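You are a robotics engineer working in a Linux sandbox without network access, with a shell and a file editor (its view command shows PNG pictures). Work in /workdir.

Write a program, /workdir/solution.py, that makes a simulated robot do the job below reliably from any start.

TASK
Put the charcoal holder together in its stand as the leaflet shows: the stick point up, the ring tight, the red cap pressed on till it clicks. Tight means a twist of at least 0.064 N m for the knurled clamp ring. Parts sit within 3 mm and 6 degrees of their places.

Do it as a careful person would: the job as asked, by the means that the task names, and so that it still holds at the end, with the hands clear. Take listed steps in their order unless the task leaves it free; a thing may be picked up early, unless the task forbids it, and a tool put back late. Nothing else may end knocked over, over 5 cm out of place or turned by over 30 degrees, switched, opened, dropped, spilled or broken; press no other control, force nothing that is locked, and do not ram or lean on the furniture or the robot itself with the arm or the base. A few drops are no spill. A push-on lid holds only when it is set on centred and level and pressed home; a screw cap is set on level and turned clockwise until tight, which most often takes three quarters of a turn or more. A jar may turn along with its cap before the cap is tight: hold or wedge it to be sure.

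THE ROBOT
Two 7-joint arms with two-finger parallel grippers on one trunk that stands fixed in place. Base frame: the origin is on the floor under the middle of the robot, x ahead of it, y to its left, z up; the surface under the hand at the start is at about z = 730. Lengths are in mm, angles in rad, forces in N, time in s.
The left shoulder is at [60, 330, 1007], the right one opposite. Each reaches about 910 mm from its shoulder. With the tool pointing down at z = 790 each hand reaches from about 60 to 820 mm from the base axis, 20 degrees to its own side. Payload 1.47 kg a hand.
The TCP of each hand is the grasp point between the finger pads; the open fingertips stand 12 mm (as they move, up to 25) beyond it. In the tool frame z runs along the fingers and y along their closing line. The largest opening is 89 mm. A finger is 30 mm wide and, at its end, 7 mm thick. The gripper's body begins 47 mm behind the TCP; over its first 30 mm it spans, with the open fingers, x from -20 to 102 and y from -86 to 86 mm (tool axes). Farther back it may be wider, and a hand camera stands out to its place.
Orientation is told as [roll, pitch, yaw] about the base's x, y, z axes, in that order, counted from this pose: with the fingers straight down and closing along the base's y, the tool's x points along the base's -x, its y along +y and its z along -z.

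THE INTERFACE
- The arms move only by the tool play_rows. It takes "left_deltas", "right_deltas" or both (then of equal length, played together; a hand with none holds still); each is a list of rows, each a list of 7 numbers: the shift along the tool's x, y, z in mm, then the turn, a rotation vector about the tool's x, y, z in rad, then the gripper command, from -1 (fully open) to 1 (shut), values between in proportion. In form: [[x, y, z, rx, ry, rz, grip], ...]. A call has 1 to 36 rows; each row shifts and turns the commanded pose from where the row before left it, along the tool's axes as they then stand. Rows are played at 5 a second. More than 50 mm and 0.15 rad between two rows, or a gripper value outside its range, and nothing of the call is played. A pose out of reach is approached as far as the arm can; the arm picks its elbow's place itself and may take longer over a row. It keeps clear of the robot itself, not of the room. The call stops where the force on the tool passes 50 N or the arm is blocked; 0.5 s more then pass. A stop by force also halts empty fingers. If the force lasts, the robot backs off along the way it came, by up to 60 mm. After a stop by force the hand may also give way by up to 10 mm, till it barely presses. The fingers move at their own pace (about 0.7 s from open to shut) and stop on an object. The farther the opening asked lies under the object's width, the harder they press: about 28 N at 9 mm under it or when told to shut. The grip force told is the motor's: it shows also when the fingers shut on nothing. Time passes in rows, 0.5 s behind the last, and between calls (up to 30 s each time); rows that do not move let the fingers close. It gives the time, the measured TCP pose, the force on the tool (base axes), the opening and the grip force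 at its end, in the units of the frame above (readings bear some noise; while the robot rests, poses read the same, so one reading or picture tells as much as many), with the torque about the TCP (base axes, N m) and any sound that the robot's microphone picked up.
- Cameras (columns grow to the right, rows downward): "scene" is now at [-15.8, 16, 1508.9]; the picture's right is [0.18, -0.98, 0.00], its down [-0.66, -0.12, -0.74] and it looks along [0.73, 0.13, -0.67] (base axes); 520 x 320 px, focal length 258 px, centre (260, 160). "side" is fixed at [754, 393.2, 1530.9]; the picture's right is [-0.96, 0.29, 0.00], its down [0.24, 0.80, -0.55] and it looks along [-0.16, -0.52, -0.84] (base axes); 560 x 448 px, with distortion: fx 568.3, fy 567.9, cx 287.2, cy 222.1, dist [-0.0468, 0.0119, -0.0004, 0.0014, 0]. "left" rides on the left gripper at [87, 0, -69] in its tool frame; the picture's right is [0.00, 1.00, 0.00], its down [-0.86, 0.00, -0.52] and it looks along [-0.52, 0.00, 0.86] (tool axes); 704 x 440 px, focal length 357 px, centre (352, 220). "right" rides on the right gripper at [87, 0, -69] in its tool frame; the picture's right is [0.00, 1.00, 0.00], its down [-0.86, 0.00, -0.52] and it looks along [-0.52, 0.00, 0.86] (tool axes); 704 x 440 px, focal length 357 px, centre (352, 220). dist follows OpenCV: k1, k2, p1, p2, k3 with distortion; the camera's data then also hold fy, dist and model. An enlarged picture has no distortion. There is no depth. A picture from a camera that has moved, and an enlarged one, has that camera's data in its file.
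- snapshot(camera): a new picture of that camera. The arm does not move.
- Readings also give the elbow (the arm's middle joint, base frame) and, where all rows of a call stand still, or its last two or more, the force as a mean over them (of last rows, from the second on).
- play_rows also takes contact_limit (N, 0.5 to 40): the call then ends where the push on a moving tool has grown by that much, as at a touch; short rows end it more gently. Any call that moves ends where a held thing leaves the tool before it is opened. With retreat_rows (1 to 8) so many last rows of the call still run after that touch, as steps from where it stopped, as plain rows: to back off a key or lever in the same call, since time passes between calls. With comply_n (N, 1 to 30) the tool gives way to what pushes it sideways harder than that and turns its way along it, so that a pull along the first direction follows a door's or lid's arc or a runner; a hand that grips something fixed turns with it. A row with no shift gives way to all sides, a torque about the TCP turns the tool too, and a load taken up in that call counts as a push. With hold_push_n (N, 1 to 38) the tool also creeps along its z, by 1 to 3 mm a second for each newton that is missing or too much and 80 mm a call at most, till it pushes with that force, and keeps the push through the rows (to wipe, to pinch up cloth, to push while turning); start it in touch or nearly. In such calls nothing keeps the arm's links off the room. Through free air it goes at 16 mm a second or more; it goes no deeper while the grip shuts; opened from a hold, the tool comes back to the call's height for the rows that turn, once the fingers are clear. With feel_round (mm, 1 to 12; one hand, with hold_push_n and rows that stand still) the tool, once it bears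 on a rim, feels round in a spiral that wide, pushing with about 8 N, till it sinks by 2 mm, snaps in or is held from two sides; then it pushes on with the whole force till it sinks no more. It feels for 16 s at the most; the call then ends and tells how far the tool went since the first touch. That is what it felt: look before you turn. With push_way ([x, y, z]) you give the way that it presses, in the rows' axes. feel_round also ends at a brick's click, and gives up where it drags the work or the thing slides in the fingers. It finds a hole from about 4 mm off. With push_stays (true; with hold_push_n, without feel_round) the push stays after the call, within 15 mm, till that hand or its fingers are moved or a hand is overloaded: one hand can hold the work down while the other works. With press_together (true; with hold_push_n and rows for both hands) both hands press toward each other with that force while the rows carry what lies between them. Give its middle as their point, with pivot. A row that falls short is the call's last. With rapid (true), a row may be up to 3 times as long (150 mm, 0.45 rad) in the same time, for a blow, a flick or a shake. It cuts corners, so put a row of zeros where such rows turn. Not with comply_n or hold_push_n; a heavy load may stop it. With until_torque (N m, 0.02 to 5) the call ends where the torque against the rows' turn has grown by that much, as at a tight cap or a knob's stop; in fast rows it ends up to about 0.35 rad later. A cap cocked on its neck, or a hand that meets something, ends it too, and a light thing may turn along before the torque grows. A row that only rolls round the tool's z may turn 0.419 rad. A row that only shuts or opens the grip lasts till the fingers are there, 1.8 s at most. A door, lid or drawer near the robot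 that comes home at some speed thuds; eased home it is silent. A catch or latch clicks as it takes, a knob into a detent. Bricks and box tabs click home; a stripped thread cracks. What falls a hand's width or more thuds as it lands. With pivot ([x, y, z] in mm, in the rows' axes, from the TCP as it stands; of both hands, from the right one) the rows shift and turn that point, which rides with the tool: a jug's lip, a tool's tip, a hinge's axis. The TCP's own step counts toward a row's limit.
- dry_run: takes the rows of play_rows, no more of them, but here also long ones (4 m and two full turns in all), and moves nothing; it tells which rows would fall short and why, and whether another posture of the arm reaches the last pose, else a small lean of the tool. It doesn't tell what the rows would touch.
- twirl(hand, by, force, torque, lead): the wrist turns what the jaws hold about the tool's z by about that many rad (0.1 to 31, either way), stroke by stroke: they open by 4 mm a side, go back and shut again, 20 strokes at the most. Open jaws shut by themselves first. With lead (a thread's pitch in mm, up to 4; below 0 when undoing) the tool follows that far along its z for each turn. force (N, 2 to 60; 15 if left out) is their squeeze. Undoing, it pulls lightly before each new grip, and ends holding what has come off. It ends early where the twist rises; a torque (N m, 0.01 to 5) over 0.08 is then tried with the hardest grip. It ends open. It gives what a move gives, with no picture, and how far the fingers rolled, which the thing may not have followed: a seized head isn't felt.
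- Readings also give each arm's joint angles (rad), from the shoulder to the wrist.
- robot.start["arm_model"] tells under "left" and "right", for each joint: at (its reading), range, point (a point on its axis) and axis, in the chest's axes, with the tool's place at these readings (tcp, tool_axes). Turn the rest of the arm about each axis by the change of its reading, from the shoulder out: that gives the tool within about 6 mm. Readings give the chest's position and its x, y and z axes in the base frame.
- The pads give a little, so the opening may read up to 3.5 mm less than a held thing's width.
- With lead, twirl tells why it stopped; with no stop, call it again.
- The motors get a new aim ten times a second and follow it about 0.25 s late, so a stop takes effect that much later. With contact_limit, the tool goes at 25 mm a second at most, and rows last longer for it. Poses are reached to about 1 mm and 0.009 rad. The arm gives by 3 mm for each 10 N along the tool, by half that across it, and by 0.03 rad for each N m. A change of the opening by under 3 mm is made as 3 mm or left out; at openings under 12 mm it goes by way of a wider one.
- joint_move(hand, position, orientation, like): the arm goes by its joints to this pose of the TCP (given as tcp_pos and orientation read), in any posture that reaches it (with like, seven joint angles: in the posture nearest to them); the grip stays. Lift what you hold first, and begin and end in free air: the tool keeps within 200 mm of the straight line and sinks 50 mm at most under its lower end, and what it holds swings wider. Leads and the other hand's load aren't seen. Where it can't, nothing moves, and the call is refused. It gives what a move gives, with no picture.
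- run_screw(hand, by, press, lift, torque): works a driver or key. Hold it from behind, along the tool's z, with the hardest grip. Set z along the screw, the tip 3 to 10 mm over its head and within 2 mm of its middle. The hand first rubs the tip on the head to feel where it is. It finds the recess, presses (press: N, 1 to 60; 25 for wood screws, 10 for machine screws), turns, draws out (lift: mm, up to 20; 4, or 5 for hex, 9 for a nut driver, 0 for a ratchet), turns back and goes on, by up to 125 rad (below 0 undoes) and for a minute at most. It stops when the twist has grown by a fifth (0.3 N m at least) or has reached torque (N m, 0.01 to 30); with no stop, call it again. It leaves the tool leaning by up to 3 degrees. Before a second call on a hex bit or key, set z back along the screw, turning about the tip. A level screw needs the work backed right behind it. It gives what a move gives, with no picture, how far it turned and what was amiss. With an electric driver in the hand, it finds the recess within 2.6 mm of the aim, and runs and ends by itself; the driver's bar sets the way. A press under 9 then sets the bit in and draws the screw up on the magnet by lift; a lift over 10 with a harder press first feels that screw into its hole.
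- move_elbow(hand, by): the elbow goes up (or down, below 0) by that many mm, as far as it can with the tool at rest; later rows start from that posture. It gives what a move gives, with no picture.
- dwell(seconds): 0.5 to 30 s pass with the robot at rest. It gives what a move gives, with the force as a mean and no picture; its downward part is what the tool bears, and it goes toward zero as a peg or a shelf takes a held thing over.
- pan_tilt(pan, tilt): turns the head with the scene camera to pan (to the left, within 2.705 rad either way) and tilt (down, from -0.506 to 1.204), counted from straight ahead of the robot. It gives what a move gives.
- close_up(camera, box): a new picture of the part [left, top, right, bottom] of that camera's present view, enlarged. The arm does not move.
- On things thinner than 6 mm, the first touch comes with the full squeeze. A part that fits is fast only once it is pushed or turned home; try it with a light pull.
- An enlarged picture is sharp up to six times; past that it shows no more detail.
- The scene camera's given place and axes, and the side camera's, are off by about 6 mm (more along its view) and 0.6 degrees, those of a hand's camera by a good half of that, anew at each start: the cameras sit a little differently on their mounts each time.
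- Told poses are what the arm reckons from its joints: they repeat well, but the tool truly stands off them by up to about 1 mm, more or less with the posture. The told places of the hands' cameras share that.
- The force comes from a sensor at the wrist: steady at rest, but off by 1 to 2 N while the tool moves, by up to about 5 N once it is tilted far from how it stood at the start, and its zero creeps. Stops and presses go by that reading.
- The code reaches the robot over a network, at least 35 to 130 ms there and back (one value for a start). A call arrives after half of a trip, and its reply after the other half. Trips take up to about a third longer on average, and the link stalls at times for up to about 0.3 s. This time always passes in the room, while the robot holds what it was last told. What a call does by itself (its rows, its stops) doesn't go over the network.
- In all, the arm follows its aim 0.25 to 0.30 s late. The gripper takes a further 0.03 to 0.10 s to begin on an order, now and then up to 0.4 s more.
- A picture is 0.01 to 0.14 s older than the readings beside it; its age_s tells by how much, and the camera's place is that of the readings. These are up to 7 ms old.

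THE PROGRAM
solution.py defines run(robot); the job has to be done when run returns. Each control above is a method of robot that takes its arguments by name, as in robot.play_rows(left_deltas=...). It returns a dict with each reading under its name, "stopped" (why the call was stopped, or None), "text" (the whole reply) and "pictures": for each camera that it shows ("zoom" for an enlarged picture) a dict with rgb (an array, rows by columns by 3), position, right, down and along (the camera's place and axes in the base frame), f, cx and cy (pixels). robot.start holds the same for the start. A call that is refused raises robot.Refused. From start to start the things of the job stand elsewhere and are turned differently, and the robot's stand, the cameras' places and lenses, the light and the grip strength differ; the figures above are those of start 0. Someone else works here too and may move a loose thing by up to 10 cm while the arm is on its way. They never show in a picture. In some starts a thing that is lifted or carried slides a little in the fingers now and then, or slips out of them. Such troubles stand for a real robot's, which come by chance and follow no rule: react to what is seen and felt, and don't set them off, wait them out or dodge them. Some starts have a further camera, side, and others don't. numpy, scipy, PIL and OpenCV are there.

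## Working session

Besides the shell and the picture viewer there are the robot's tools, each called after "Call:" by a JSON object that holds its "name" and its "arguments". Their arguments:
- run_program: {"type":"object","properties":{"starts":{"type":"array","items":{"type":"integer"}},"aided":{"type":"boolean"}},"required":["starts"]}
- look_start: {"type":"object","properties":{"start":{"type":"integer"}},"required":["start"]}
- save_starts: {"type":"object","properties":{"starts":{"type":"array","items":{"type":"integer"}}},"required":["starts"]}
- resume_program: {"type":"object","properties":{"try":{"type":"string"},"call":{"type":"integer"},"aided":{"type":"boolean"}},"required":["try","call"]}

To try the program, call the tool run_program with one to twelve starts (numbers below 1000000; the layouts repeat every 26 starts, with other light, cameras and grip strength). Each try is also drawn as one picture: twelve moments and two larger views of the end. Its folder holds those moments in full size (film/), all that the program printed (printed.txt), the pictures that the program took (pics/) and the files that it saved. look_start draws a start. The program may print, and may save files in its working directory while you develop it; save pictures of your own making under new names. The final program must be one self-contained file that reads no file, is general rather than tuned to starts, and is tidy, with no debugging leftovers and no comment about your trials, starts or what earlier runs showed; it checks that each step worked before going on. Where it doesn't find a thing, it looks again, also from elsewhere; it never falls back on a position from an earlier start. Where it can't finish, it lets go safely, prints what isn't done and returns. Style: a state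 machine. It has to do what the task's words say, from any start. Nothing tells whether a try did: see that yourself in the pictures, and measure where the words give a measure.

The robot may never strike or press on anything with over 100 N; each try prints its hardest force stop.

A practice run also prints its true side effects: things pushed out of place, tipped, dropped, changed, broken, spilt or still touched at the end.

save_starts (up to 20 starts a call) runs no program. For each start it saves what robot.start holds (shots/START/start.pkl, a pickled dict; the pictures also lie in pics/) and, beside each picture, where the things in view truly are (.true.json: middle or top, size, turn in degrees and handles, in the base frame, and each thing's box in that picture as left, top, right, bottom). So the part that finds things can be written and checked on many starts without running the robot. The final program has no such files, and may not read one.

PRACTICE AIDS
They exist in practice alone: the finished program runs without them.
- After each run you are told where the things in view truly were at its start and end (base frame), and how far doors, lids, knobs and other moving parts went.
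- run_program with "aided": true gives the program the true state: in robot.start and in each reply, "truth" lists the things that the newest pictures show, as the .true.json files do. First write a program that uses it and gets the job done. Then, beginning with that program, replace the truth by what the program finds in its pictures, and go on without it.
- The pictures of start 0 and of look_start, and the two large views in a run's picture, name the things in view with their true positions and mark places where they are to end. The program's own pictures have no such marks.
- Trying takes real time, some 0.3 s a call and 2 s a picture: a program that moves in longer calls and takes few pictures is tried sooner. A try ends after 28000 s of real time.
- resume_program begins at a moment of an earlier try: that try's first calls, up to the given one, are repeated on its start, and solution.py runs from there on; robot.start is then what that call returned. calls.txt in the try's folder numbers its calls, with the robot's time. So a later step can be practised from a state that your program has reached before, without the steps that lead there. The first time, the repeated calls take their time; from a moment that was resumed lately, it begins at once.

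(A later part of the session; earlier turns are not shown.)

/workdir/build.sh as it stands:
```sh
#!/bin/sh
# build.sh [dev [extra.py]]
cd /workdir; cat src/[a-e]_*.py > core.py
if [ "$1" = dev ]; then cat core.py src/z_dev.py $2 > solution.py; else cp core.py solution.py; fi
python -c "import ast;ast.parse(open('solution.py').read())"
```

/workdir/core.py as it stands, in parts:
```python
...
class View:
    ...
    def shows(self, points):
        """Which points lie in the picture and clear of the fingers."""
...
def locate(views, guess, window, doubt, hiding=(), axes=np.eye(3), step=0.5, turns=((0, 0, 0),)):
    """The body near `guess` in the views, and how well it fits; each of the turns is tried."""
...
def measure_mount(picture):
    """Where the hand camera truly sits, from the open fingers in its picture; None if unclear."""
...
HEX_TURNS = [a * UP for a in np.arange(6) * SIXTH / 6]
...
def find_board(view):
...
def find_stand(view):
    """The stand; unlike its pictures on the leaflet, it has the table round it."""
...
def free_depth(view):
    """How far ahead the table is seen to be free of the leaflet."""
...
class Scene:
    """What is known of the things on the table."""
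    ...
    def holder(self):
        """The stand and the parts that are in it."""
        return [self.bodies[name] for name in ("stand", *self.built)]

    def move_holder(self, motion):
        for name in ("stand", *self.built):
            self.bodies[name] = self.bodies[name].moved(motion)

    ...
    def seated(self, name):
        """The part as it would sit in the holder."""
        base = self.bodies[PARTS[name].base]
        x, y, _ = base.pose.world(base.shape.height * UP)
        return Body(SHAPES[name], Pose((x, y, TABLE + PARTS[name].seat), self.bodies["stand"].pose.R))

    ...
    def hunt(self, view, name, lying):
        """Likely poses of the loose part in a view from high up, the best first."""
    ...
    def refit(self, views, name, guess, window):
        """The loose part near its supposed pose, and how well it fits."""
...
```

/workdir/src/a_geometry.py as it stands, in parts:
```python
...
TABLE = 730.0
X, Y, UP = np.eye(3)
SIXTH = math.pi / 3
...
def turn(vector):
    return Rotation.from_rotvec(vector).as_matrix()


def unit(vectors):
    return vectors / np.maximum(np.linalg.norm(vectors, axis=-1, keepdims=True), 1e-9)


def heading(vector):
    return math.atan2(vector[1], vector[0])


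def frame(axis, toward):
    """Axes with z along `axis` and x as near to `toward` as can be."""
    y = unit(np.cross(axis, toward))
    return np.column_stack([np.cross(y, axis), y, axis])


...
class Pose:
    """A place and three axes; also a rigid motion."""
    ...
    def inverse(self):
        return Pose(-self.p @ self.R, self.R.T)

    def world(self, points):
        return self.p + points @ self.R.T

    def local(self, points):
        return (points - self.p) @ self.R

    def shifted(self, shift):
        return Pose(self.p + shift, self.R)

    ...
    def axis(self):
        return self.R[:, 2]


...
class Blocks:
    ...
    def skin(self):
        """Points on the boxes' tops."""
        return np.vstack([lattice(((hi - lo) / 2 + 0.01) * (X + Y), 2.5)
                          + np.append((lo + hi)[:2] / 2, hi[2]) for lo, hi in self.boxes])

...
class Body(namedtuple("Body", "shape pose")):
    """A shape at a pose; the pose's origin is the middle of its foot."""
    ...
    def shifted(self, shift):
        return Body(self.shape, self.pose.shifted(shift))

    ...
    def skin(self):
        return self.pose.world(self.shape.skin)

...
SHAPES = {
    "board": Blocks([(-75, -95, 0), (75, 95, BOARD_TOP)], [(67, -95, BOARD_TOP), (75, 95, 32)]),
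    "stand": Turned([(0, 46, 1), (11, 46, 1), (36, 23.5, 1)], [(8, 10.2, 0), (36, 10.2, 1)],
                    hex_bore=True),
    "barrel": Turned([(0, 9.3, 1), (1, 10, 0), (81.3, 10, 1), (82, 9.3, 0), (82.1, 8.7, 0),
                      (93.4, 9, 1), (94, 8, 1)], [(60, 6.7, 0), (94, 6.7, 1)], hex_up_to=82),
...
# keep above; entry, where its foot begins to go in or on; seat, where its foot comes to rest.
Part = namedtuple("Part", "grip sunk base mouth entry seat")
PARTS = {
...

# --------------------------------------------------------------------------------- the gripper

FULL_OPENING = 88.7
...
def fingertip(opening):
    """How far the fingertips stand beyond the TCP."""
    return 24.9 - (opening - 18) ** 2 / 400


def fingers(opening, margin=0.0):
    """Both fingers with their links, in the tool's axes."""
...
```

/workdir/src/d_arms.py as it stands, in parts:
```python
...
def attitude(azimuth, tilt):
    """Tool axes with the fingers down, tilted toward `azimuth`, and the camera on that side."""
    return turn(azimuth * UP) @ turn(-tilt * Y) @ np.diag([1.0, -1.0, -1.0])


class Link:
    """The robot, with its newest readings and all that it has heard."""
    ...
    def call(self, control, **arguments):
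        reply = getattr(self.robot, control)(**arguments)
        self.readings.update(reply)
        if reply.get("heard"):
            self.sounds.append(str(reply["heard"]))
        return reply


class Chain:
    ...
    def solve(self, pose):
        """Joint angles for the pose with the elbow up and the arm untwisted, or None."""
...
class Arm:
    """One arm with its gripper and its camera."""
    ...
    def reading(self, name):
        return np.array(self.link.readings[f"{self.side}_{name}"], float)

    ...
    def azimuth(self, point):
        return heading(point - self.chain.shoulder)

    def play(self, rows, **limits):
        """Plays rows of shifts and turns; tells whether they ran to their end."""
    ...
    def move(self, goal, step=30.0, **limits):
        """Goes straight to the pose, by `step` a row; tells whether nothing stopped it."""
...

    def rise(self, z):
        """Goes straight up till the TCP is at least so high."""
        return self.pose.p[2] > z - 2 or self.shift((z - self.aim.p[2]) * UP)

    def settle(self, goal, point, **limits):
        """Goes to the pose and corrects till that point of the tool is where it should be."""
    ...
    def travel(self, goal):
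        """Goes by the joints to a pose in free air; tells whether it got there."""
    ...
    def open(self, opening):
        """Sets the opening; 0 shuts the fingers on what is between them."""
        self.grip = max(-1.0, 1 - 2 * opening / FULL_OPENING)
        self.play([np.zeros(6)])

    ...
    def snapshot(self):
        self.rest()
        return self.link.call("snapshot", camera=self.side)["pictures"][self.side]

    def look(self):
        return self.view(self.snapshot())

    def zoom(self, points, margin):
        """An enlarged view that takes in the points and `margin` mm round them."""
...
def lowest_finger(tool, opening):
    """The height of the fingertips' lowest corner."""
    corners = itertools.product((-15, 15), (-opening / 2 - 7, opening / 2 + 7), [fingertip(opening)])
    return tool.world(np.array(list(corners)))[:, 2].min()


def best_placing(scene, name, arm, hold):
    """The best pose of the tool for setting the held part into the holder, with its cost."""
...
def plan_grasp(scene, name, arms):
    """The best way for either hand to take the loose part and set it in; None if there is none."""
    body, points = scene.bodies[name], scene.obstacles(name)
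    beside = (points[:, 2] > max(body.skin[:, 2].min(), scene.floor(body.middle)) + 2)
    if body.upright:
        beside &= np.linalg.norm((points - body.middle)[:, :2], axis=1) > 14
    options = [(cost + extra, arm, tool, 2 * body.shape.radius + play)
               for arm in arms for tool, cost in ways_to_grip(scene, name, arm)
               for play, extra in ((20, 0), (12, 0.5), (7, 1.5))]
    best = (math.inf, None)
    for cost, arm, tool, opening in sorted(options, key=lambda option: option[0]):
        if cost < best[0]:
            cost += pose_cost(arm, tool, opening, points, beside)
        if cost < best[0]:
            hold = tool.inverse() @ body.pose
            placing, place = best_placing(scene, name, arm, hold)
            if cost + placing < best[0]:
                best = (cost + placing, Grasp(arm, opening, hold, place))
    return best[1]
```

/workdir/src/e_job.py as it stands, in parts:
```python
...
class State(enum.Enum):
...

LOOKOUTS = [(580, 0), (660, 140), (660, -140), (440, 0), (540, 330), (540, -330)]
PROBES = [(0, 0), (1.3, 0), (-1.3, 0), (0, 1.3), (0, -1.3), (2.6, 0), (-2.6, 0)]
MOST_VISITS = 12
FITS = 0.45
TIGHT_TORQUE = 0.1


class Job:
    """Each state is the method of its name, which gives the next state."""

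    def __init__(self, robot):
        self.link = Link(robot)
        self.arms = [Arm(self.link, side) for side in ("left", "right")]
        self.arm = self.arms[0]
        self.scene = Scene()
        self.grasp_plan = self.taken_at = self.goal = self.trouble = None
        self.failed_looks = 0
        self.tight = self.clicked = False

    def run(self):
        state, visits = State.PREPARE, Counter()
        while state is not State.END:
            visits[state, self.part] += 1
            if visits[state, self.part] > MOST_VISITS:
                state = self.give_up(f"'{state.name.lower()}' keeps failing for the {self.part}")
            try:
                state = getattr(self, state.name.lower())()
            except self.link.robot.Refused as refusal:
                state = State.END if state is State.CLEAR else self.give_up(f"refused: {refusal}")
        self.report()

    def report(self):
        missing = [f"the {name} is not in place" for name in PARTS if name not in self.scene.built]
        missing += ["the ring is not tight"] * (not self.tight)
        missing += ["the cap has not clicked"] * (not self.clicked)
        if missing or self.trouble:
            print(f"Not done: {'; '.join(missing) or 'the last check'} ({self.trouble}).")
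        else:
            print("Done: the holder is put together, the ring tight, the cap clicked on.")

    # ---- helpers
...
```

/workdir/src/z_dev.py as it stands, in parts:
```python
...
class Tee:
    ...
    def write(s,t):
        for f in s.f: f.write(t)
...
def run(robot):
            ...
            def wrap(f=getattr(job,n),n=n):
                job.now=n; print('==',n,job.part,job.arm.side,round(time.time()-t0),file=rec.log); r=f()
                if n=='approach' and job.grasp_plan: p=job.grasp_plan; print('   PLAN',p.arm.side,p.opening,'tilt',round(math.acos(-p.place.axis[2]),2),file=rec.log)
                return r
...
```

View /workdir/runs/019_start0/fits1.jpg

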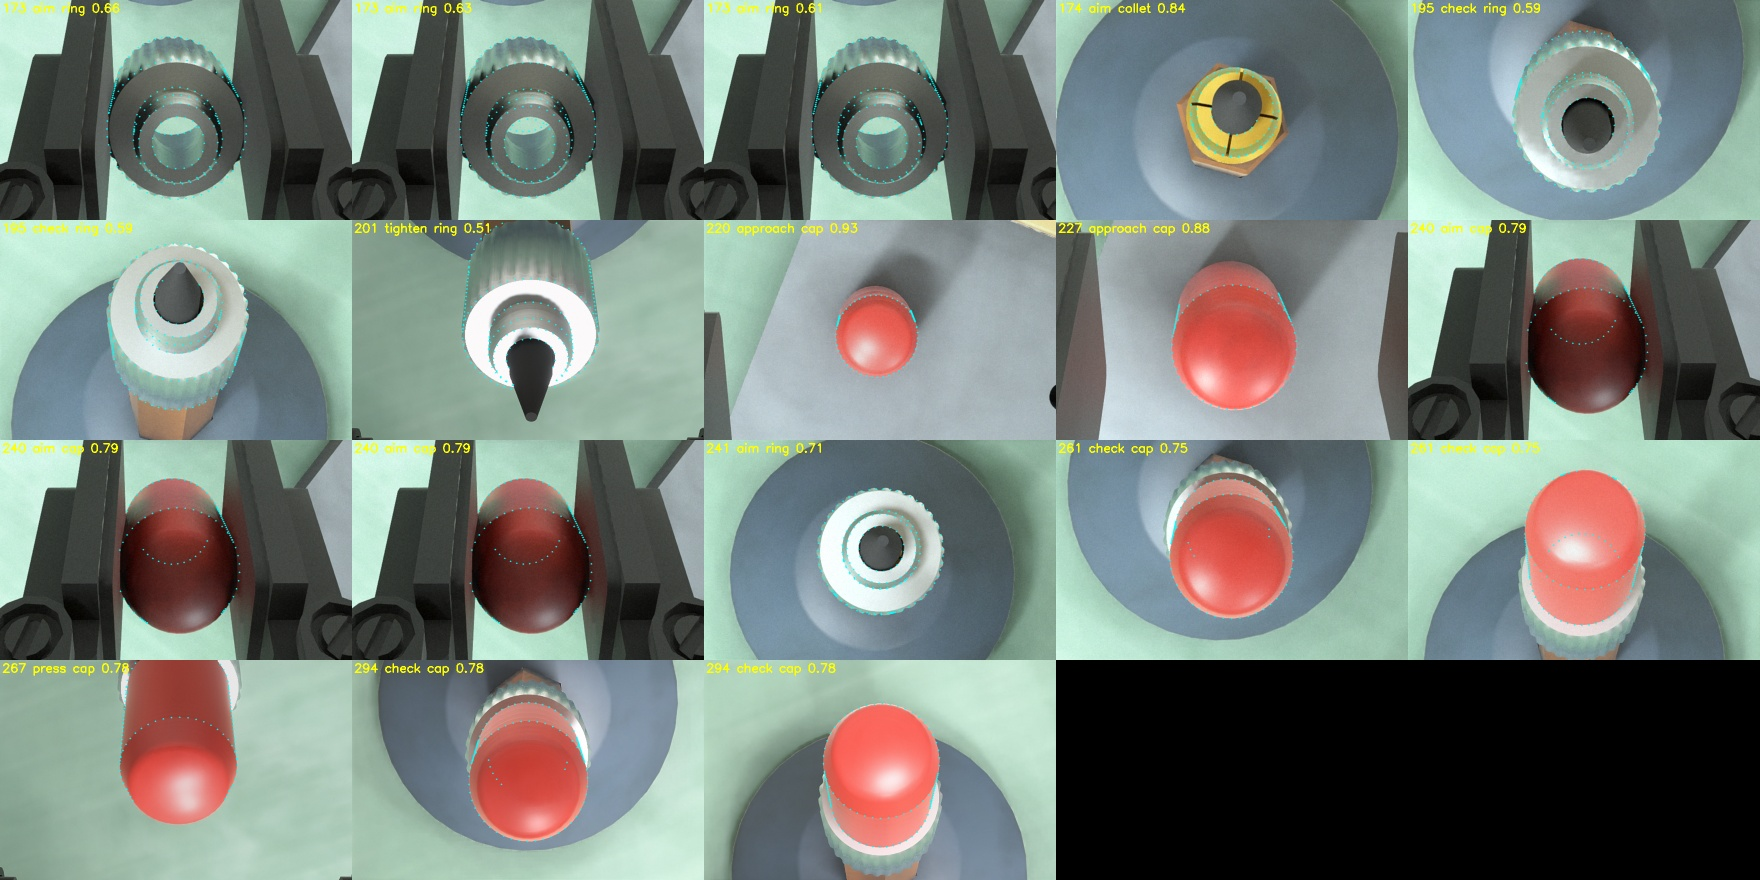

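```bash
cd /workdir && ls runs/019_start0 && cat runs/019_start0/calls.txt | sed -n '212,214p' | cut -c1-400; grep -n "twirl" -A3 runs/016_start5/printed.txt | head -20; sed -n '/== press/,$p' runs/019_start0/log.txt | sed 's/ q\[[^]]*\]//' | cut -c1-170 | sed -n '20,48p'
```

```text
calls.txt
film
film.png
fits0.jpg
fits1.jpg
log.txt
pics
printed.txt
solution.py
212 331.6 s twirl
213 351.7 s twirl
214 353.1 s play_rows
5:twirl 18.134 8 True
6-!! MOVED over cap 254.6 ring [633.0, 162.0, 841.0] [632.0, 162.0, 838.0] -76.0 0
7-cap left 0.55 grip 28.0 foot 0.0 [0.1, 0.3, 0.7]
8-heard snap [-5.3, 2.2, 25.1]
279 play_rows left_deltas=1 -> [703.6, 60.7, 909.8] F[-0.5, -0.4, 11.7] T[0.07, 0.02, -0.01] w0.0/22.3 t434.3
280 play_rows left_deltas=1 -> [703.5, 60.3, 909.7] F[-0.3, -0.4, 13.4] T[0.07, 0.03, -0.02] w0.0/21.8 t435.2
281 play_rows left_deltas=1 -> [704.0, 60.1, 909.9] F[-0.6, -0.1, 14.9] T[0.08, 0.05, -0.02] w0.0/21.5 t436.0
282 play_rows left_deltas=1 -> [704.0, 59.8, 909.8] F[-0.5, 0.1, 15.9] T[0.07, 0.06, -0.02] w0.0/22.0 t436.9
283 play_rows left_deltas=1 -> [704.2, 60.0, 908.5] F[-0.6, -0.2, 17.1] T[0.08, 0.05, -0.01] w0.0/22.5 t437.7 STOP None HEARD snap
  press 11 17.1 ['snap'] [-0.6 -0.2 17.1]
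284 play_rows left_deltas=6 -> [702.5, 60.8, 923.3] F[-0.1, -0.4, -0.4] T[0.04, 0.0, -0.03] w0.0/18.1 t439.6
== check cap left 453
285 play_rows left_deltas=2 -> [700.6, 62.3, 955.5] F[-0.2, -0.3, 0.0] T[0.06, -0.02, -0.01] w0.0/18.3 t440.6 OUT-OF-REACH
286 joint_move hand=left -> [701.8, 60.9, 961.1] F[0.0, -0.2, -0.2] T[0.03, 0.0, -0.01] w0.0/18.1 t443.1
287 play_rows left_deltas=1 -> [702.0, 60.7, 961.3] F[0.0, -0.2, 0.0] T[0.03, 0.01, -0.01] w60.0/0.0 t444.3
288 dwell seconds=0.5
289 close_up camera=left box=[293, 266, 410, 340]
290 play_rows left_deltas=1 -> [701.6, 60.9, 965.3] F[-0.1, -0.1, -0.2] T[0.02, -0.02, -0.01] w60.0/0.1 t446.4
291 joint_move hand=left -> [619.1, 95.8, 961.2] F[-0.1, -0.2, 0.0] T[0.03, 0.0, 0.02] w60.0/0.0 t447.7
292 play_rows left_deltas=1 -> [619.0, 95.8, 961.0] F[0.0, -0.2, -0.1] T[0.03, 0.0, 0.01] w60.0/0.1 t448.6
293 dwell seconds=0.5
294 close_up camera=left box=[294, 111, 411, 185]
   FIT cap q=0.78 moved=[-0.2  0.3 -9.7] mid=[701.7  61.2 865.3] tilt=0.1 err=[ 0.7  0.2 -0.7] true_tilt=0
  check cap -1.7 0.78
== clear cap left 461
295 play_rows left_deltas=1 -> [618.7, 95.9, 964.3] F[0.2, -0.2, -0.4] T[-0.01, 0.01, -0.01] w60.0/0.0 t450.9
296 joint_move hand=left -> [599.2, 441.8, 1000.0] F[-0.1, -0.2, 0.0] T[0.04, -0.02, 0.0] w60.0/0.1 t452.4
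Done: the holder is put together, the ring tight, the cap clicked on.
```

```bash
cd /workdir && python - <<'E'
import re
s=open('src/e_job.py').read()
head,rest=s.split('LOOKOUTS = ',1)
new=head+'''LOOKOUTS = [(580, 0), (660, 140), (660, -140), (440, 0), (540, 330), (540, -330)]
PROBES = [(0, 0), (1.3, 0), (-1.3, 0), (0, 1.3), (0, -1.3), (2.6, 0), (-2.6, 0)]
MOST_VISITS = 15
FITS = 0.42
TIGHT_TORQUE = 0.1
STROKE = 1.0
HARDEST_PRESS = 47


class Job:
    """Each state is the method of its name, which gives the next state."""

    def __init__(self, robot):
        self.link = Link(robot)
        self.arms = [Arm(self.link, side) for side in ("left", "right")]
        self.arm = self.arms[0]
        self.scene = Scene()
        self.finished = []
        self.plan = self.taken_at = self.goal = self.trouble = None
        self.failed_looks = 0
        self.screwed, self.twist_felt = 0.0, False

    def run(self):
        state, visits = State.PREPARE, Counter()
        while state is not State.END:
            visits[state, self.part] += 1
            if visits[state, self.part] > MOST_VISITS:
                state = self.give_up(f"'{state.name.lower()}' keeps failing for the {self.part}")
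            try:
                state = getattr(self, state.name.lower())()
            except self.link.robot.Refused as refusal:
                state = State.END if state is State.CLEAR else self.give_up(f"refused: {refusal}")
        missing = [part.step for name, part in PARTS.items() if name not in self.finished]
        if missing:
            print(f"Not done: {'; '.join(missing)} ({self.trouble}).")
        else:
            print("Done: the holder is put together, the ring tight, the cap clicked on.")

    # ---- helpers

    @property
    def part(self):
        """The part that is being worked on."""
        return next((name for name in PARTS if name not in self.finished), "cap")

    def give_up(self, trouble):
        self.trouble = trouble
        return State.CLEAR

    def again(self, trouble, state=State.SURVEY):
        print(f"{self.part}: {trouble}")
        return state

    def holds(self):
        return self.taken_at is not None and self.arm.opening > 4

    def safe_height(self):
        """A height of the TCP at which the hand, with what it holds, is clear of all things."""
        if not self.scene.bodies:
            return self.arm.pose.p[2]
        return self.scene.top() + (120 if self.holds() else 80)

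    def go(self, arm, pose):
        """Takes a hand over the things to the pose, and the other one out of its way."""
        self.arm.rise(self.safe_height())
        if arm is not self.arm:
            self.arm.travel(self.arm.home)
            self.arm = arm
        return arm.travel(pose)

    def lost(self):
        self.taken_at = None
        self.scene.bodies.pop(self.part, None)
        self.arm.open(2 * SHAPES[self.part].radius + 12)
        self.arm.rise(self.safe_height())
        self.arm.rest(4)
        return self.again("it has left the fingers")

    def let_go(self):
        self.arm.open(self.arm.opening + 18)
        self.taken_at = None
        self.arm.shift(15 * UP, 5)

    def find_loose(self, view, name):
        """The part as it stands or lies in the wide view; the next one is confirmed enlarged."""
        for lying in (False, True):
            guesses = self.scene.hunt(view, name, lying)
            if guesses and name != self.part:
                return guesses[0]
            for _ in range(2):
                if not guesses:
                    break
                close = self.arm.zoom(guesses[0].skin, 12)
                here = [np.linalg.norm(guess.middle - guesses[0].middle) < 12 for guess in guesses]
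                fits = [self.scene.refit([close], name, guess, 4)
                        for guess in itertools.compress(guesses, here)]
                body, quality = max(fits, key=lambda fit: fit[1])
                if quality > FITS:
                    return body
                guesses = [guess for guess, near in zip(guesses, here) if not near]
        return None

    def find_holder(self, view):
        """Finds the stand in a wide view, and with it the parts that are in it."""
        stand = find_stand(view)
        if stand and self.scene.built:
            self.scene.move_holder(Pose(stand.pose.p - self.scene.bodies["stand"].pose.p))
        elif stand:
            self.scene.bodies["stand"] = stand
        return stand is not None

    def sight_holder(self, name):
        """Measures where that piece of the holder is now; tells whether it was seen."""
        guess = self.scene.bodies[name]
        close = self.arm.zoom(guess.skin[guess.skin[:, 2] > guess.skin[:, 2].max() - 12], 10)
        hiding = [body for body in self.scene.holder() if body is not guess]
        spin = 0.3 if guess.shape.hexagonal else 0
        turns = HEX_TURNS if guess.shape.hexagonal else [0 * UP]
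        body, quality = locate([close], guess, (6, 6, 0), (3, 3, 0.3, 0, 0, spin), hiding,
                               turns=turns)
        if quality > FITS:
            self.scene.move_holder(Pose(body.pose.p - guess.pose.p))
            self.scene.bodies[name] = body
        return quality > FITS

    def sight_held(self):
        """The held part's pose, or None if it is not seen between the fingers."""
        tool = self.arm.pose
        guess = Body(SHAPES[self.part], tool @ self.plan.hold)
        close = self.arm.zoom(np.vstack([guess.skin, guess.skin - 12 * UP]), 6)
        axes = frame(guess.pose.axis, tool.axis)
        spin = 0.05 if guess.shape.hexagonal else 0
        steady = locate([close], guess, (1.5, 1, 0), (1, 1, 1, 0.003, 0.02, spin), axes=axes)
        slid = locate([close], guess, (7, 1, 22), (3, 1, 4, 0.003, 0.05, spin), axes=axes, step=0.7,
                      turns=[a * axes[:, 1] for a in (0, -0.1, 0.1, -0.2, 0.2)])
        slid = locate([close], slid[0], (1, 0, 1), (3, 1, 4, 0.003, 0.05, spin), axes=axes)
        body, quality = slid if slid[1] > steady[1] + 0.08 else steady
        return body.pose if quality > FITS else None

    def come_over(self, opening, swing):
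        """Brings a hand over the part in the holder, as steep as it can be while it turns by
        `swing` to either side, and measures the part; tells whether that went well."""
        body = self.scene.bodies[self.part]
        above = body.pose.world((body.shape.height + 60) * UP)
        for tilt, arm in itertools.product(TILTS, self.arms):
            poses = [Pose(above, attitude(arm.azimuth(above) + off, tilt))
                     for off in (0, -swing, swing)]
            if all(arm.chain.solve(pose) is not None for pose in poses):
                if not self.go(arm, poses[0]):
                    return False
                arm.open(opening)
                arm.rest()
                return self.sight_holder(self.part)
        return False

    def twirl_ring(self, by):
        """Screws with the wrist; gives the turn made, and whether the twist rose to tight."""
        turned, stopped = 0.0, None
        for _ in range(4):
            if stopped or abs(turned) > abs(by) - 1:
                break
            reply = self.link.call("twirl", hand=self.arm.side, by=by - turned, force=15,
                                   lead=math.copysign(1, by), torque=TIGHT_TORQUE if by > 0 else 0.15)
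            turned += math.copysign(reply["fingers rolled"], by)
            stopped = reply["stopped"]
        self.arm.aim = self.arm.pose
        return turned, "torque" in (stopped or "")

    def stroke_ring(self, by):
        """Does the same with a leaning hand, which goes round the ring in short strokes."""
        arm, middle, way = self.arm, self.arm.aim, math.copysign(1, by)
        start, end = (middle.turned(side * way * STROKE / 2 * UP, middle.p) for side in (1, -1))
        turned = 0.0
        for _ in range(math.ceil(abs(by) / STROKE)):
            arm.settle(start, np.zeros(3), contact_limit=6)
            arm.open(0)
            free = arm.move(end, until_torque=TIGHT_TORQUE + 0.03)
            arm.rest()
            twist = arm.reading("wrist_torque")[2]
            turned += math.remainder(heading(start.axis) - heading(arm.pose.axis), 2 * math.pi)
            arm.open(38)
            arm.rest()
            print("  stroke", free, round(turned, 2), round(twist - arm.reading("wrist_torque")[2], 3))
            if not free and way * (twist - arm.reading("wrist_torque")[2]) > 0.8 * TIGHT_TORQUE:
                return turned, True
        return turned, False

    def clicked(self):
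        return any("snap" in sound or "click" in sound for sound in self.link.sounds)

    # ---- states

    def prepare(self):
        for arm in self.arms:
            arm.open(FULL_OPENING)
            for shift in ((0, 0, 0), (-100, 0, 0), (-60, 120 * arm.chain.sign, -40)):
                mount = arm.travel(arm.home.shifted(shift)) and measure_mount(arm.snapshot())
                if mount:
                    arm.mount = mount
                    break
            else:
                return self.give_up(f"the {arm.side} camera does not show its fingers")
        return State.SURVEY

    def survey(self):
        scene = self.scene
        if self.failed_looks >= len(LOOKOUTS):
            return self.give_up(f"the {self.part}, the stand or the board is nowhere to be seen")
        x, y = LOOKOUTS[self.failed_looks]
        self.failed_looks += 1
        arm = self.arm if y == 0 or self.holds() else self.arms[y < 0]
        if not self.go(arm, Pose((x, y, 1010), attitude(0, 0.55))):
            return State.SURVEY
        if self.holds():
            return State.CARRY if self.find_holder(arm.look()) else State.SURVEY
        self.taken_at = None
        arm.open(FULL_OPENING)
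        view = arm.look()
        board = find_board(view)
        if board:
            scene.bodies["board"] = board
        if scene.free_to is None or x >= LOOKOUTS[0][0]:
            scene.free_to = free_depth(view) or scene.free_to
        self.find_holder(view)
        if not {"stand", "board"} <= scene.bodies.keys():
            return self.again("the stand or the board is not in sight")
        if self.part in scene.built:
            return State.CHECK
        known = {name: scene.bodies.pop(name, None) for name in PARTS if name not in scene.built}
        for name, before in known.items():
            body = self.find_loose(view, name)
            if not body and name != self.part and before and not view.shows(before.skin).all():
                body = before
            if body:
                scene.bodies[name] = body
        if self.part not in scene.bodies:
            return self.again("not in sight", State.CHECK if self.goal else State.SURVEY)
        return State.APPROACH

    def approach(self):
        scene, name = self.scene, self.part
        if name not in scene.bodies:
            return State.SURVEY
        self.plan = plan = plan_grasp(scene, name, sorted(self.arms, key=lambda arm: arm is not self.arm))
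        if plan is None:
            return self.give_up(f"no hand can get at the {name} as it lies")
        body = scene.bodies[name]
        tool = body.pose @ plan.hold.inverse()
        if not self.go(plan.arm, tool.shifted((self.safe_height() - tool.p[2]) * UP)):
            return self.again("the way to it is barred")
        self.arm.open(plan.opening)
        for window in (7, 3):
            self.arm.rest()
            body, quality = scene.refit([self.arm.zoom(body.skin, window + 4)], name, body, window)
            if quality < FITS:
                return self.again("it is not where it was")
            scene.bodies[name] = body
            tool = body.pose @ plan.hold.inverse()
            above = (body.skin[:, 2].max() + 10 - lowest_finger(tool, plan.opening)) * UP
            if not self.arm.move(tool.shifted(above), 10, contact_limit=6):
                return self.again("the hand met something")
        self.failed_looks = 0
        return State.GRASP

    def grasp(self):
        arm, plan, body = self.arm, self.plan, self.scene.bodies[self.part]
        tool = body.pose @ plan.hold.inverse()
        if body.upright:
            arm.move(tool, 5, contact_limit=5)
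        elif arm.move(tool.shifted(4 * UP), 4, contact_limit=4):
            if not arm.shift(-6 * UP, 0.7, contact_limit=2):
                arm.shift(1.2 * UP)
        if arm.pose.p[2] > tool.p[2] + 4:
            return self.again("the fingers met something")
        arm.open(0)
        if abs(arm.opening - 2 * body.shape.radius) > 4.5:
            return self.lost()
        self.taken_at = arm.pose
        self.link.sounds.clear()
        held = arm.pose.local(body.pose.p) - Y * (arm.pose.local(body.middle) @ Y)
        self.plan = plan._replace(hold=Pose(held, plan.hold.R))
        if self.part in self.scene.built:
            self.scene.built.remove(self.part)
        arm.shift(20 * UP, 5)
        return State.CARRY

    def carry(self):
        scene, name, arm, hold = self.scene, self.part, self.arm, self.plan.hold
        if not self.holds():
            return self.lost()
        _, place = best_placing(scene, name, arm, hold)
        if place is None:
            return self.give_up(f"the holder is out of reach with the {name}")
        held = Body(SHAPES[name], arm.pose @ hold)
        height = scene.top(name) + 20
        ahead = unit(place.axis * (1, 1, 0))
        before = place.shifted(-50 * ahead)
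        if place.axis[2] > -0.4:
            before = before.shifted(65 * arm.chain.sign * np.cross(ahead, UP))
        swing = 0 if held.upright else 50
        foot = (before @ hold).p[2]
        free = arm.rise(arm.pose.p[2] + height + swing - held.skin[:, 2].min())
        free = free and arm.travel(before.shifted((height + swing - foot) * UP))
        free = free and arm.move(before.shifted((TABLE + PARTS[name].entry + 20 - foot) * UP), 10,
                                 contact_limit=5)
        arm.rest()
        if not self.holds():
            return self.lost()
        return State.AIM if free else self.again("stopped on the way", State.CARRY)

    def aim(self):
        scene, name, arm = self.scene, self.part, self.arm
        held = self.sight_held()
        if held:
            self.plan = self.plan._replace(hold=arm.pose.inverse() @ held)
        else:
            print(f"{name}: not made out in the fingers, going by feel")
            held = arm.pose @ self.plan.hold
        if not self.sight_holder(PARTS[name].base):
            return self.again("the holder is not where it was")
        seat = scene.seated(name).pose
        axes = frame(UP, held.R @ X)
        if SHAPES[name].hexagonal:
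            axes = turn(math.remainder(heading(seat.R @ X) - heading(axes @ X), SIXTH) * UP) @ axes
        self.goal = Pose(seat.p, axes)
        self.failed_looks = 0
        return State.INSERT

    def insert(self):
        name, arm, hold = self.part, self.arm, self.plan.hold
        part, home = PARTS[name], self.goal @ hold.inverse()
        lift = max(-3, TABLE + part.mouth + 3 - lowest_finger(home, arm.opening))
        hover = part.entry + 4 - part.seat
        ahead = frame(UP, home.axis)

        def over_seat():
            return arm.pose.world(hold.p)[2] - self.goal.p[2]

        arm.move(home.shifted(max(over_seat(), hover + 10) * UP), 20)
        for probe in PROBES:
            arm.settle(home.shifted(ahead @ (*probe, 0) + hover * UP), hold.p, contact_limit=4)
            unloaded = arm.rest()
            for _ in range(5):
                arm.shift((lift - over_seat()) * UP, 1.2, contact_limit=3)
                if not self.holds():
                    return self.lost()
                if over_seat() < max(lift, 0) + 3.5:
                    self.let_go()
                    self.scene.bodies[name] = self.scene.seated(name)
                    return State.CHECK
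                sideways = (arm.rest() - unloaded) * (1, 1, 0)
                print("  blocked", name, probe, round(over_seat() - hover + 4, 1), (sideways @ ahead).round(1), arm.reading("ft_force")[2] - unloaded[2])
                if np.linalg.norm(sideways) < 0.6:
                    break
                arm.shift(0.5 * unit(sideways) + UP)
            arm.shift(max(0, hover - over_seat()) * UP, 3)
        return self.again("it does not go in", State.CARRY)

    def check(self):
        scene, name = self.scene, self.part
        guess = scene.seated(name)
        top = guess.pose.world(guess.shape.height * UP)
        views = []
        for back in (0, 90):
            for arm in sorted(self.arms, key=lambda arm: arm is not self.arm):
                axes = attitude(arm.azimuth(top), 0.6)
                pose = Pose(top + 75 * UP - back * unit(axes[:, 2] * (1, 1, 0)), axes)
                if arm.chain.solve(pose) is not None and self.go(arm, pose):
                    arm.open(60)
                    arm.rest()
                    views.append(arm.zoom(np.vstack([guess.skin, top + 15 * UP]), 6))
                    break
        if name in scene.built:
            scene.built.remove(name)
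        turns = HEX_TURNS if guess.shape.hexagonal else [0 * UP]
        body, quality = locate(views, guess.shifted(7 * UP), (3, 3, 12), (2, 2, 3, 0.01, 0.01, 0.1),
                               scene.holder(), turns=turns)
        proud = body.pose.p[2] - guess.pose.p[2]
        if quality < FITS or proud < -6:
            scene.bodies.pop(name, None)
            return self.again("not seen in the holder")
        scene.bodies[name] = body
        self.failed_looks = 0
        if proud > 3:
            return self.again("it stands too high", State.APPROACH)
        scene.built.append(name)
        if name == "ring" and not (self.twist_felt and (self.screwed > 12 or proud < -1.8)):
            return State.TIGHTEN
        if name == "cap" and not self.clicked():
            return State.PRESS
        self.finished.append(name)
        self.goal = None
        return State.CLEAR if name == "cap" else State.APPROACH

    def tighten(self):
        if not self.come_over(44, STROKE / 2):
            return self.again("it is not where it was")
        arm, ring = self.arm, self.scene.bodies["ring"]
        tool = Pose(ring.pose.p + 30 * UP, arm.aim.R)
        arm.move(tool.shifted(40 * UP), 10)
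        if not arm.settle(tool, np.zeros(3), contact_limit=5):
            return self.again("the fingers met something", State.CHECK)
        screw = self.twirl_ring if tool.axis[2] < -0.999 else self.stroke_ring
        if self.twist_felt:
            print("ring: it jams before the end of its thread, and is turned back")
            screw(-self.screwed - 2)
            self.screwed, self.twist_felt = 0.0, False
        else:
            turned, self.twist_felt = screw(26.0)
            self.screwed += turned
            print("  screwed", turned, self.twist_felt)
        arm.open(44)
        return State.CHECK

    def press(self):
        if not self.come_over(44, 0):
            return self.again("it is not where it was")
        arm, cap = self.arm, self.scene.bodies["cap"]
        arm.open(0)
        point = np.array([0 if arm.aim.axis[2] < -0.999 else -14, 0, fingertip(0)])
        top = cap.pose.world(cap.shape.height * UP)
        arm.settle(Pose(top + 5 * UP - arm.aim.R @ point, arm.aim.R), point, contact_limit=5)
        unloaded = arm.rest()[2]
        arm.shift(-10 * UP, 1, contact_limit=3)
        steps = 0
        while (not self.clicked() and steps < 50
               and arm.reading("ft_force")[2] - unloaded < HARDEST_PRESS):
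            drift = (top - arm.pose.world(point)) * (1, 1, 0)
            arm.push(0.25 * drift - 1.5 * UP)
            steps += 1
        print("  press", steps, self.link.sounds, arm.reading("ft_force"))
        arm.push(5 * UP, rows=2 + steps // 3)
        return State.CHECK

    def clear(self):
        arm = self.arm
        if self.holds():
            self.go(arm, self.taken_at.shifted((self.safe_height() - self.taken_at.p[2]) * UP))
            arm.move(self.taken_at, 4, contact_limit=3)
            self.let_go()
        self.go(arm, arm.home)
        return State.END


def run(robot):
    Job(robot).run()
'''
new=new.replace("MOST_VISITS = 15","TILTS = (0, 0.2, 0.35, 0.5, 0.65)\nMOST_VISITS = 15")
open('src/e_job.py','w').write(new)

s=open('src/a_geometry.py').read()
a=s.index('Part = namedtuple'); b=s.index('# --------------------------------------------------------------------------------- the gripper')
s=s[:a]+'''Part = namedtuple("Part", "step grip sunk base mouth entry seat")
PARTS = {
    "barrel": Part("barrel into the stand", 48, 13, "stand", mouth=36, entry=36, seat=8),
    "collet": Part("collet into the barrel", 12, 0, "barrel", mouth=102, entry=102, seat=82),
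    "stick": Part("stick into the collet", 50, 14, "collet", mouth=113, entry=113, seat=58),
    "ring": Part("ring on and tight", 4, 0, "collet", mouth=0, entry=144, seat=94),
    "cap": Part("cap on and clicked", 5, 0, "ring", mouth=0, entry=144, seat=117.5),
}


'''+s[b:]
open('src/a_geometry.py','w').write(s)

s=open('src/d_arms.py').read()
s=s.replace('''    def rise(self, z):''','''    def push(self, shift, rows=1):
        """Shifts the commanded pose so many times, however far the tool lags behind it."""
        return self.play([np.append(shift @ self.aim.R, (0, 0, 0))] * rows)

    def rise(self, z):''')
s=s.replace('''    options = [(cost + extra, arm, tool, 2 * body.shape.radius + play)''','''    options = [(cost + extra + 0.3 * arms.index(arm), arm, tool, 2 * body.shape.radius + play)''')
s=s.replace('''"""The best way for either hand to take the loose part and set it in; None if there is none."""''','''"""The best way to take the loose part and set it in, if any; the first arm is preferred."""''')
open('src/d_arms.py','w').write(s)
s=open('src/z_dev.py').read()
s=s.replace("job.grasp_plan","job.plan")
open('src/z_dev.py','w').write(s)
E
cat > x_tilt.py <<'E'

def setup(job,rec):
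    global TILTS
    TILTS=(0.35,0.5)
E
./build.sh dev x_tilt.py
```

```text
(no output)
```

Call:
{"name": "run_program", "arguments": {"starts": [2,3], "aided": true}}

```text
start 2: the program ran to its end; ended at 3490 s after 3448 calls; force stops 0; side effects: none; picture: runs/020_start2/film.png
truly, at the start (base frame, mm): iron holder stand middle [651.0, 110.0, 748.0], turned -88.0 degrees; walnut holder barrel middle [680.0, -140.0, 782.0], turned -90.0 degrees; brass collet middle [615.0, -45.0, 763.0], turned -90.0 degrees; thick charcoal stick middle [680.0, -75.0, 777.0], turned -90.0 degrees; knurled clamp ring middle [615.0, -115.0, 764.0], turned -90.0 degrees; red point cap middle [680.0, -15.0, 767.0], turned -90.0 degrees; holder parts board middle [655.0, -80.0, 746.0], turned -90.0 degrees
truly, at the end (base frame, mm): iron holder stand middle [665.0, 115.0, 748.0], turned -75.0 degrees; walnut holder barrel middle [665.0, 115.0, 785.0], turned -15.0 degrees; brass collet middle [665.0, 115.0, 827.0], turned -57.0 degrees; thick charcoal stick middle [665.0, 114.0, 831.0], turned -59.0 degrees; knurled clamp ring middle [665.0, 115.0, 838.0], turned -65.0 degrees; red point cap middle [680.0, -15.0, 767.0], turned -90.0 degrees; holder parts board middle [655.0, -80.0, 746.0], turned -90.0 degrees
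oke False 1.88 0.0
  stroke False 1.99 0.0
  stroke False 2.21 -0.01
  stroke False 2.32 0.0
  stroke False 2.45 0.0
  stroke False 2.6 0.0
  stroke False 2.72 -0.01
  stroke False 2.85 0.0
  stroke False 2.98 0.0
  stroke False 3.12 0.0
  stroke False 3.25 -0.01
  screwed 3.246600953112684 False
ring: not seen in the holder
ring: it is not where it was
ring: not in sight
  stroke False 0.15 0.01
  stroke False 0.26 0.0
  stroke False 0.35 0.0
  stroke False 0.56 -0.01
  stroke False 0.67 0.0
  stroke False 0.79 0.0
  stroke False 0.93 0.0
  stroke False 1.04 0.0
  stroke False 1.12 0.0
  stroke False 1.23 0.0
  stroke False 1.32 0.0
  stroke False 1.42 0.0
  stroke False 1.54 0.0
  stroke False 1.69 0.0
  stroke False 1.78 0.01
  stroke False 1.91 0.0
  stroke False 2.05 0.0
  stroke False 2.16 -0.01
  stroke False 2.26 0.0
  stroke False 2.37 0.0
  stroke False 2.52 0.0
  stroke False 2.64 0.0
  stroke False 2.75 0.0
  stroke False 2.9 0.01
  stroke False 3.04 0.0
  stroke False 3.23 0.0
  screwed 3.2270914573585596 False
  stroke False 0.11 0.0
  stroke False 0.23 0.0
  stroke False 0.36 0.0
  stroke False 0.49 0.0
  stroke False 0.62 -0.01
  stroke False 0.73 -0.01
  stroke False 0.85 0.0
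  stroke False 0.95 0.0
  stroke False 1.07 0.0
  stroke False 1.17 -0.01
  stroke False 1.28 0.0
  stroke False 1.36 0.0
  stroke False 1.47 0.0
  stroke False 1.62 0.0
  stroke False 1.73 0.0
  stroke False 1.87 0.01
  stroke False 2.03 0.01
  stroke False 2.14 0.0
  stroke False 2.27 0.01
  stroke False 2.37 0.0
  stroke False 2.49 0.0
  stroke False 2.69 0.0
  stroke False 2.82 0.01
  stroke False 2.96 0.01
  stroke False 3.06 -0.01
  stroke False 3.19 0.0
  screwed 3.1876339996647927 False
  stroke False 0.12 0.0
  stroke False 0.27 0.0
  stroke False 0.37 -0.01
  stroke False 0.49 -0.01
  stroke False 0.66 0.0
  stroke False 0.86 0.0
  stroke False 0.98 0.0
  stroke False 1.1 -0.01
  stroke False 1.21 0.0
  stroke False 1.33 0.0
  stroke False 1.46 0.0
  stroke False 1.56 0.01
  stroke False 1.67 0.0
  stroke False 1.77 0.0
  stroke False 1.95 0.0
  stroke False 2.09 0.0
  stroke False 2.22 0.0
  stroke False 2.4 0.0
  stroke False 2.57 -0.01
  stroke False 2.69 0.01
  stroke False 2.76 0.0
  stroke False 2.85 -0.01
  stroke False 3.01 0.01
  stroke False 3.17 0.0
  stroke False 3.29 0.0
  stroke False 3.42 0.0
  screwed 3.4212229508149785 False
Not done: ring on and tight; cap on and clicked ('check' keeps failing for the ring).
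real 4078 calls 3448 sim 3489.6

start 3: the program ran to its end; ended at 564 s after 446 calls; force stops 0; side effects: none; picture: runs/020_start3/film.png
truly, at the start (base frame, mm): iron holder stand middle [695.0, 114.0, 748.0], turned -62.0 degrees; walnut holder barrel middle [735.0, -141.0, 782.0], turned -88.0 degrees; brass collet middle [667.0, -48.0, 763.0], turned -88.0 degrees; thick charcoal stick middle [733.0, -76.0, 777.0], turned -88.0 degrees; knurled clamp ring middle [670.0, -118.0, 764.0], turned -88.0 degrees; red point cap middle [732.0, -16.0, 767.0], turned -88.0 degrees
truly, at the end (base frame, mm): iron holder stand middle [695.0, 114.0, 748.0], turned -62.0 degrees; walnut holder barrel middle [696.0, 114.0, 785.0], turned -62.0 degrees; brass collet middle [695.0, 114.0, 827.0], turned -67.0 degrees; thick charcoal stick middle [695.0, 114.0, 831.0], turned -80.0 degrees; knurled clamp ring middle [696.0, 114.0, 838.0], turned -68.0 degrees; red point cap middle [696.0, 114.0, 866.0], turned -70.0 degrees
barrel: the holder is not where it was
barrel: the holder is not where it was
  blocked barrel (0, 0) -2.4 [ 0.1 -0.3  0. ] -0.4
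  blocked barrel (1.3, 0) -0.6 [-0.2 -0.1  0. ] 0.30000000000000004
  stroke True 0.99 0.02
  stroke True 2.0 0.01
  stroke True 3.0 0.01
  stroke True 4.0 0.0
  stroke True 5.01 0.01
  stroke True 6.0 0.02
  stroke True 7.0 0.0
  stroke True 7.99 0.01
  stroke True 8.99 -0.01
  stroke True 9.98 0.01
  stroke True 10.96 0.01
  stroke True 11.96 0.0
  stroke True 12.96 0.0
  stroke True 13.95 0.01
  stroke True 14.94 -0.01
  stroke True 15.93 0.01
  stroke True 16.91 0.0
  stroke True 17.9 0.02
  stroke False 18.89 0.09
  screwed 18.88715636591183 True
  press 17 ['snap'] [-0.3  0.6 24. ]
Done: the holder is put together, the ring tight, the cap clicked on.
real 665 calls 446 sim 563.9
```

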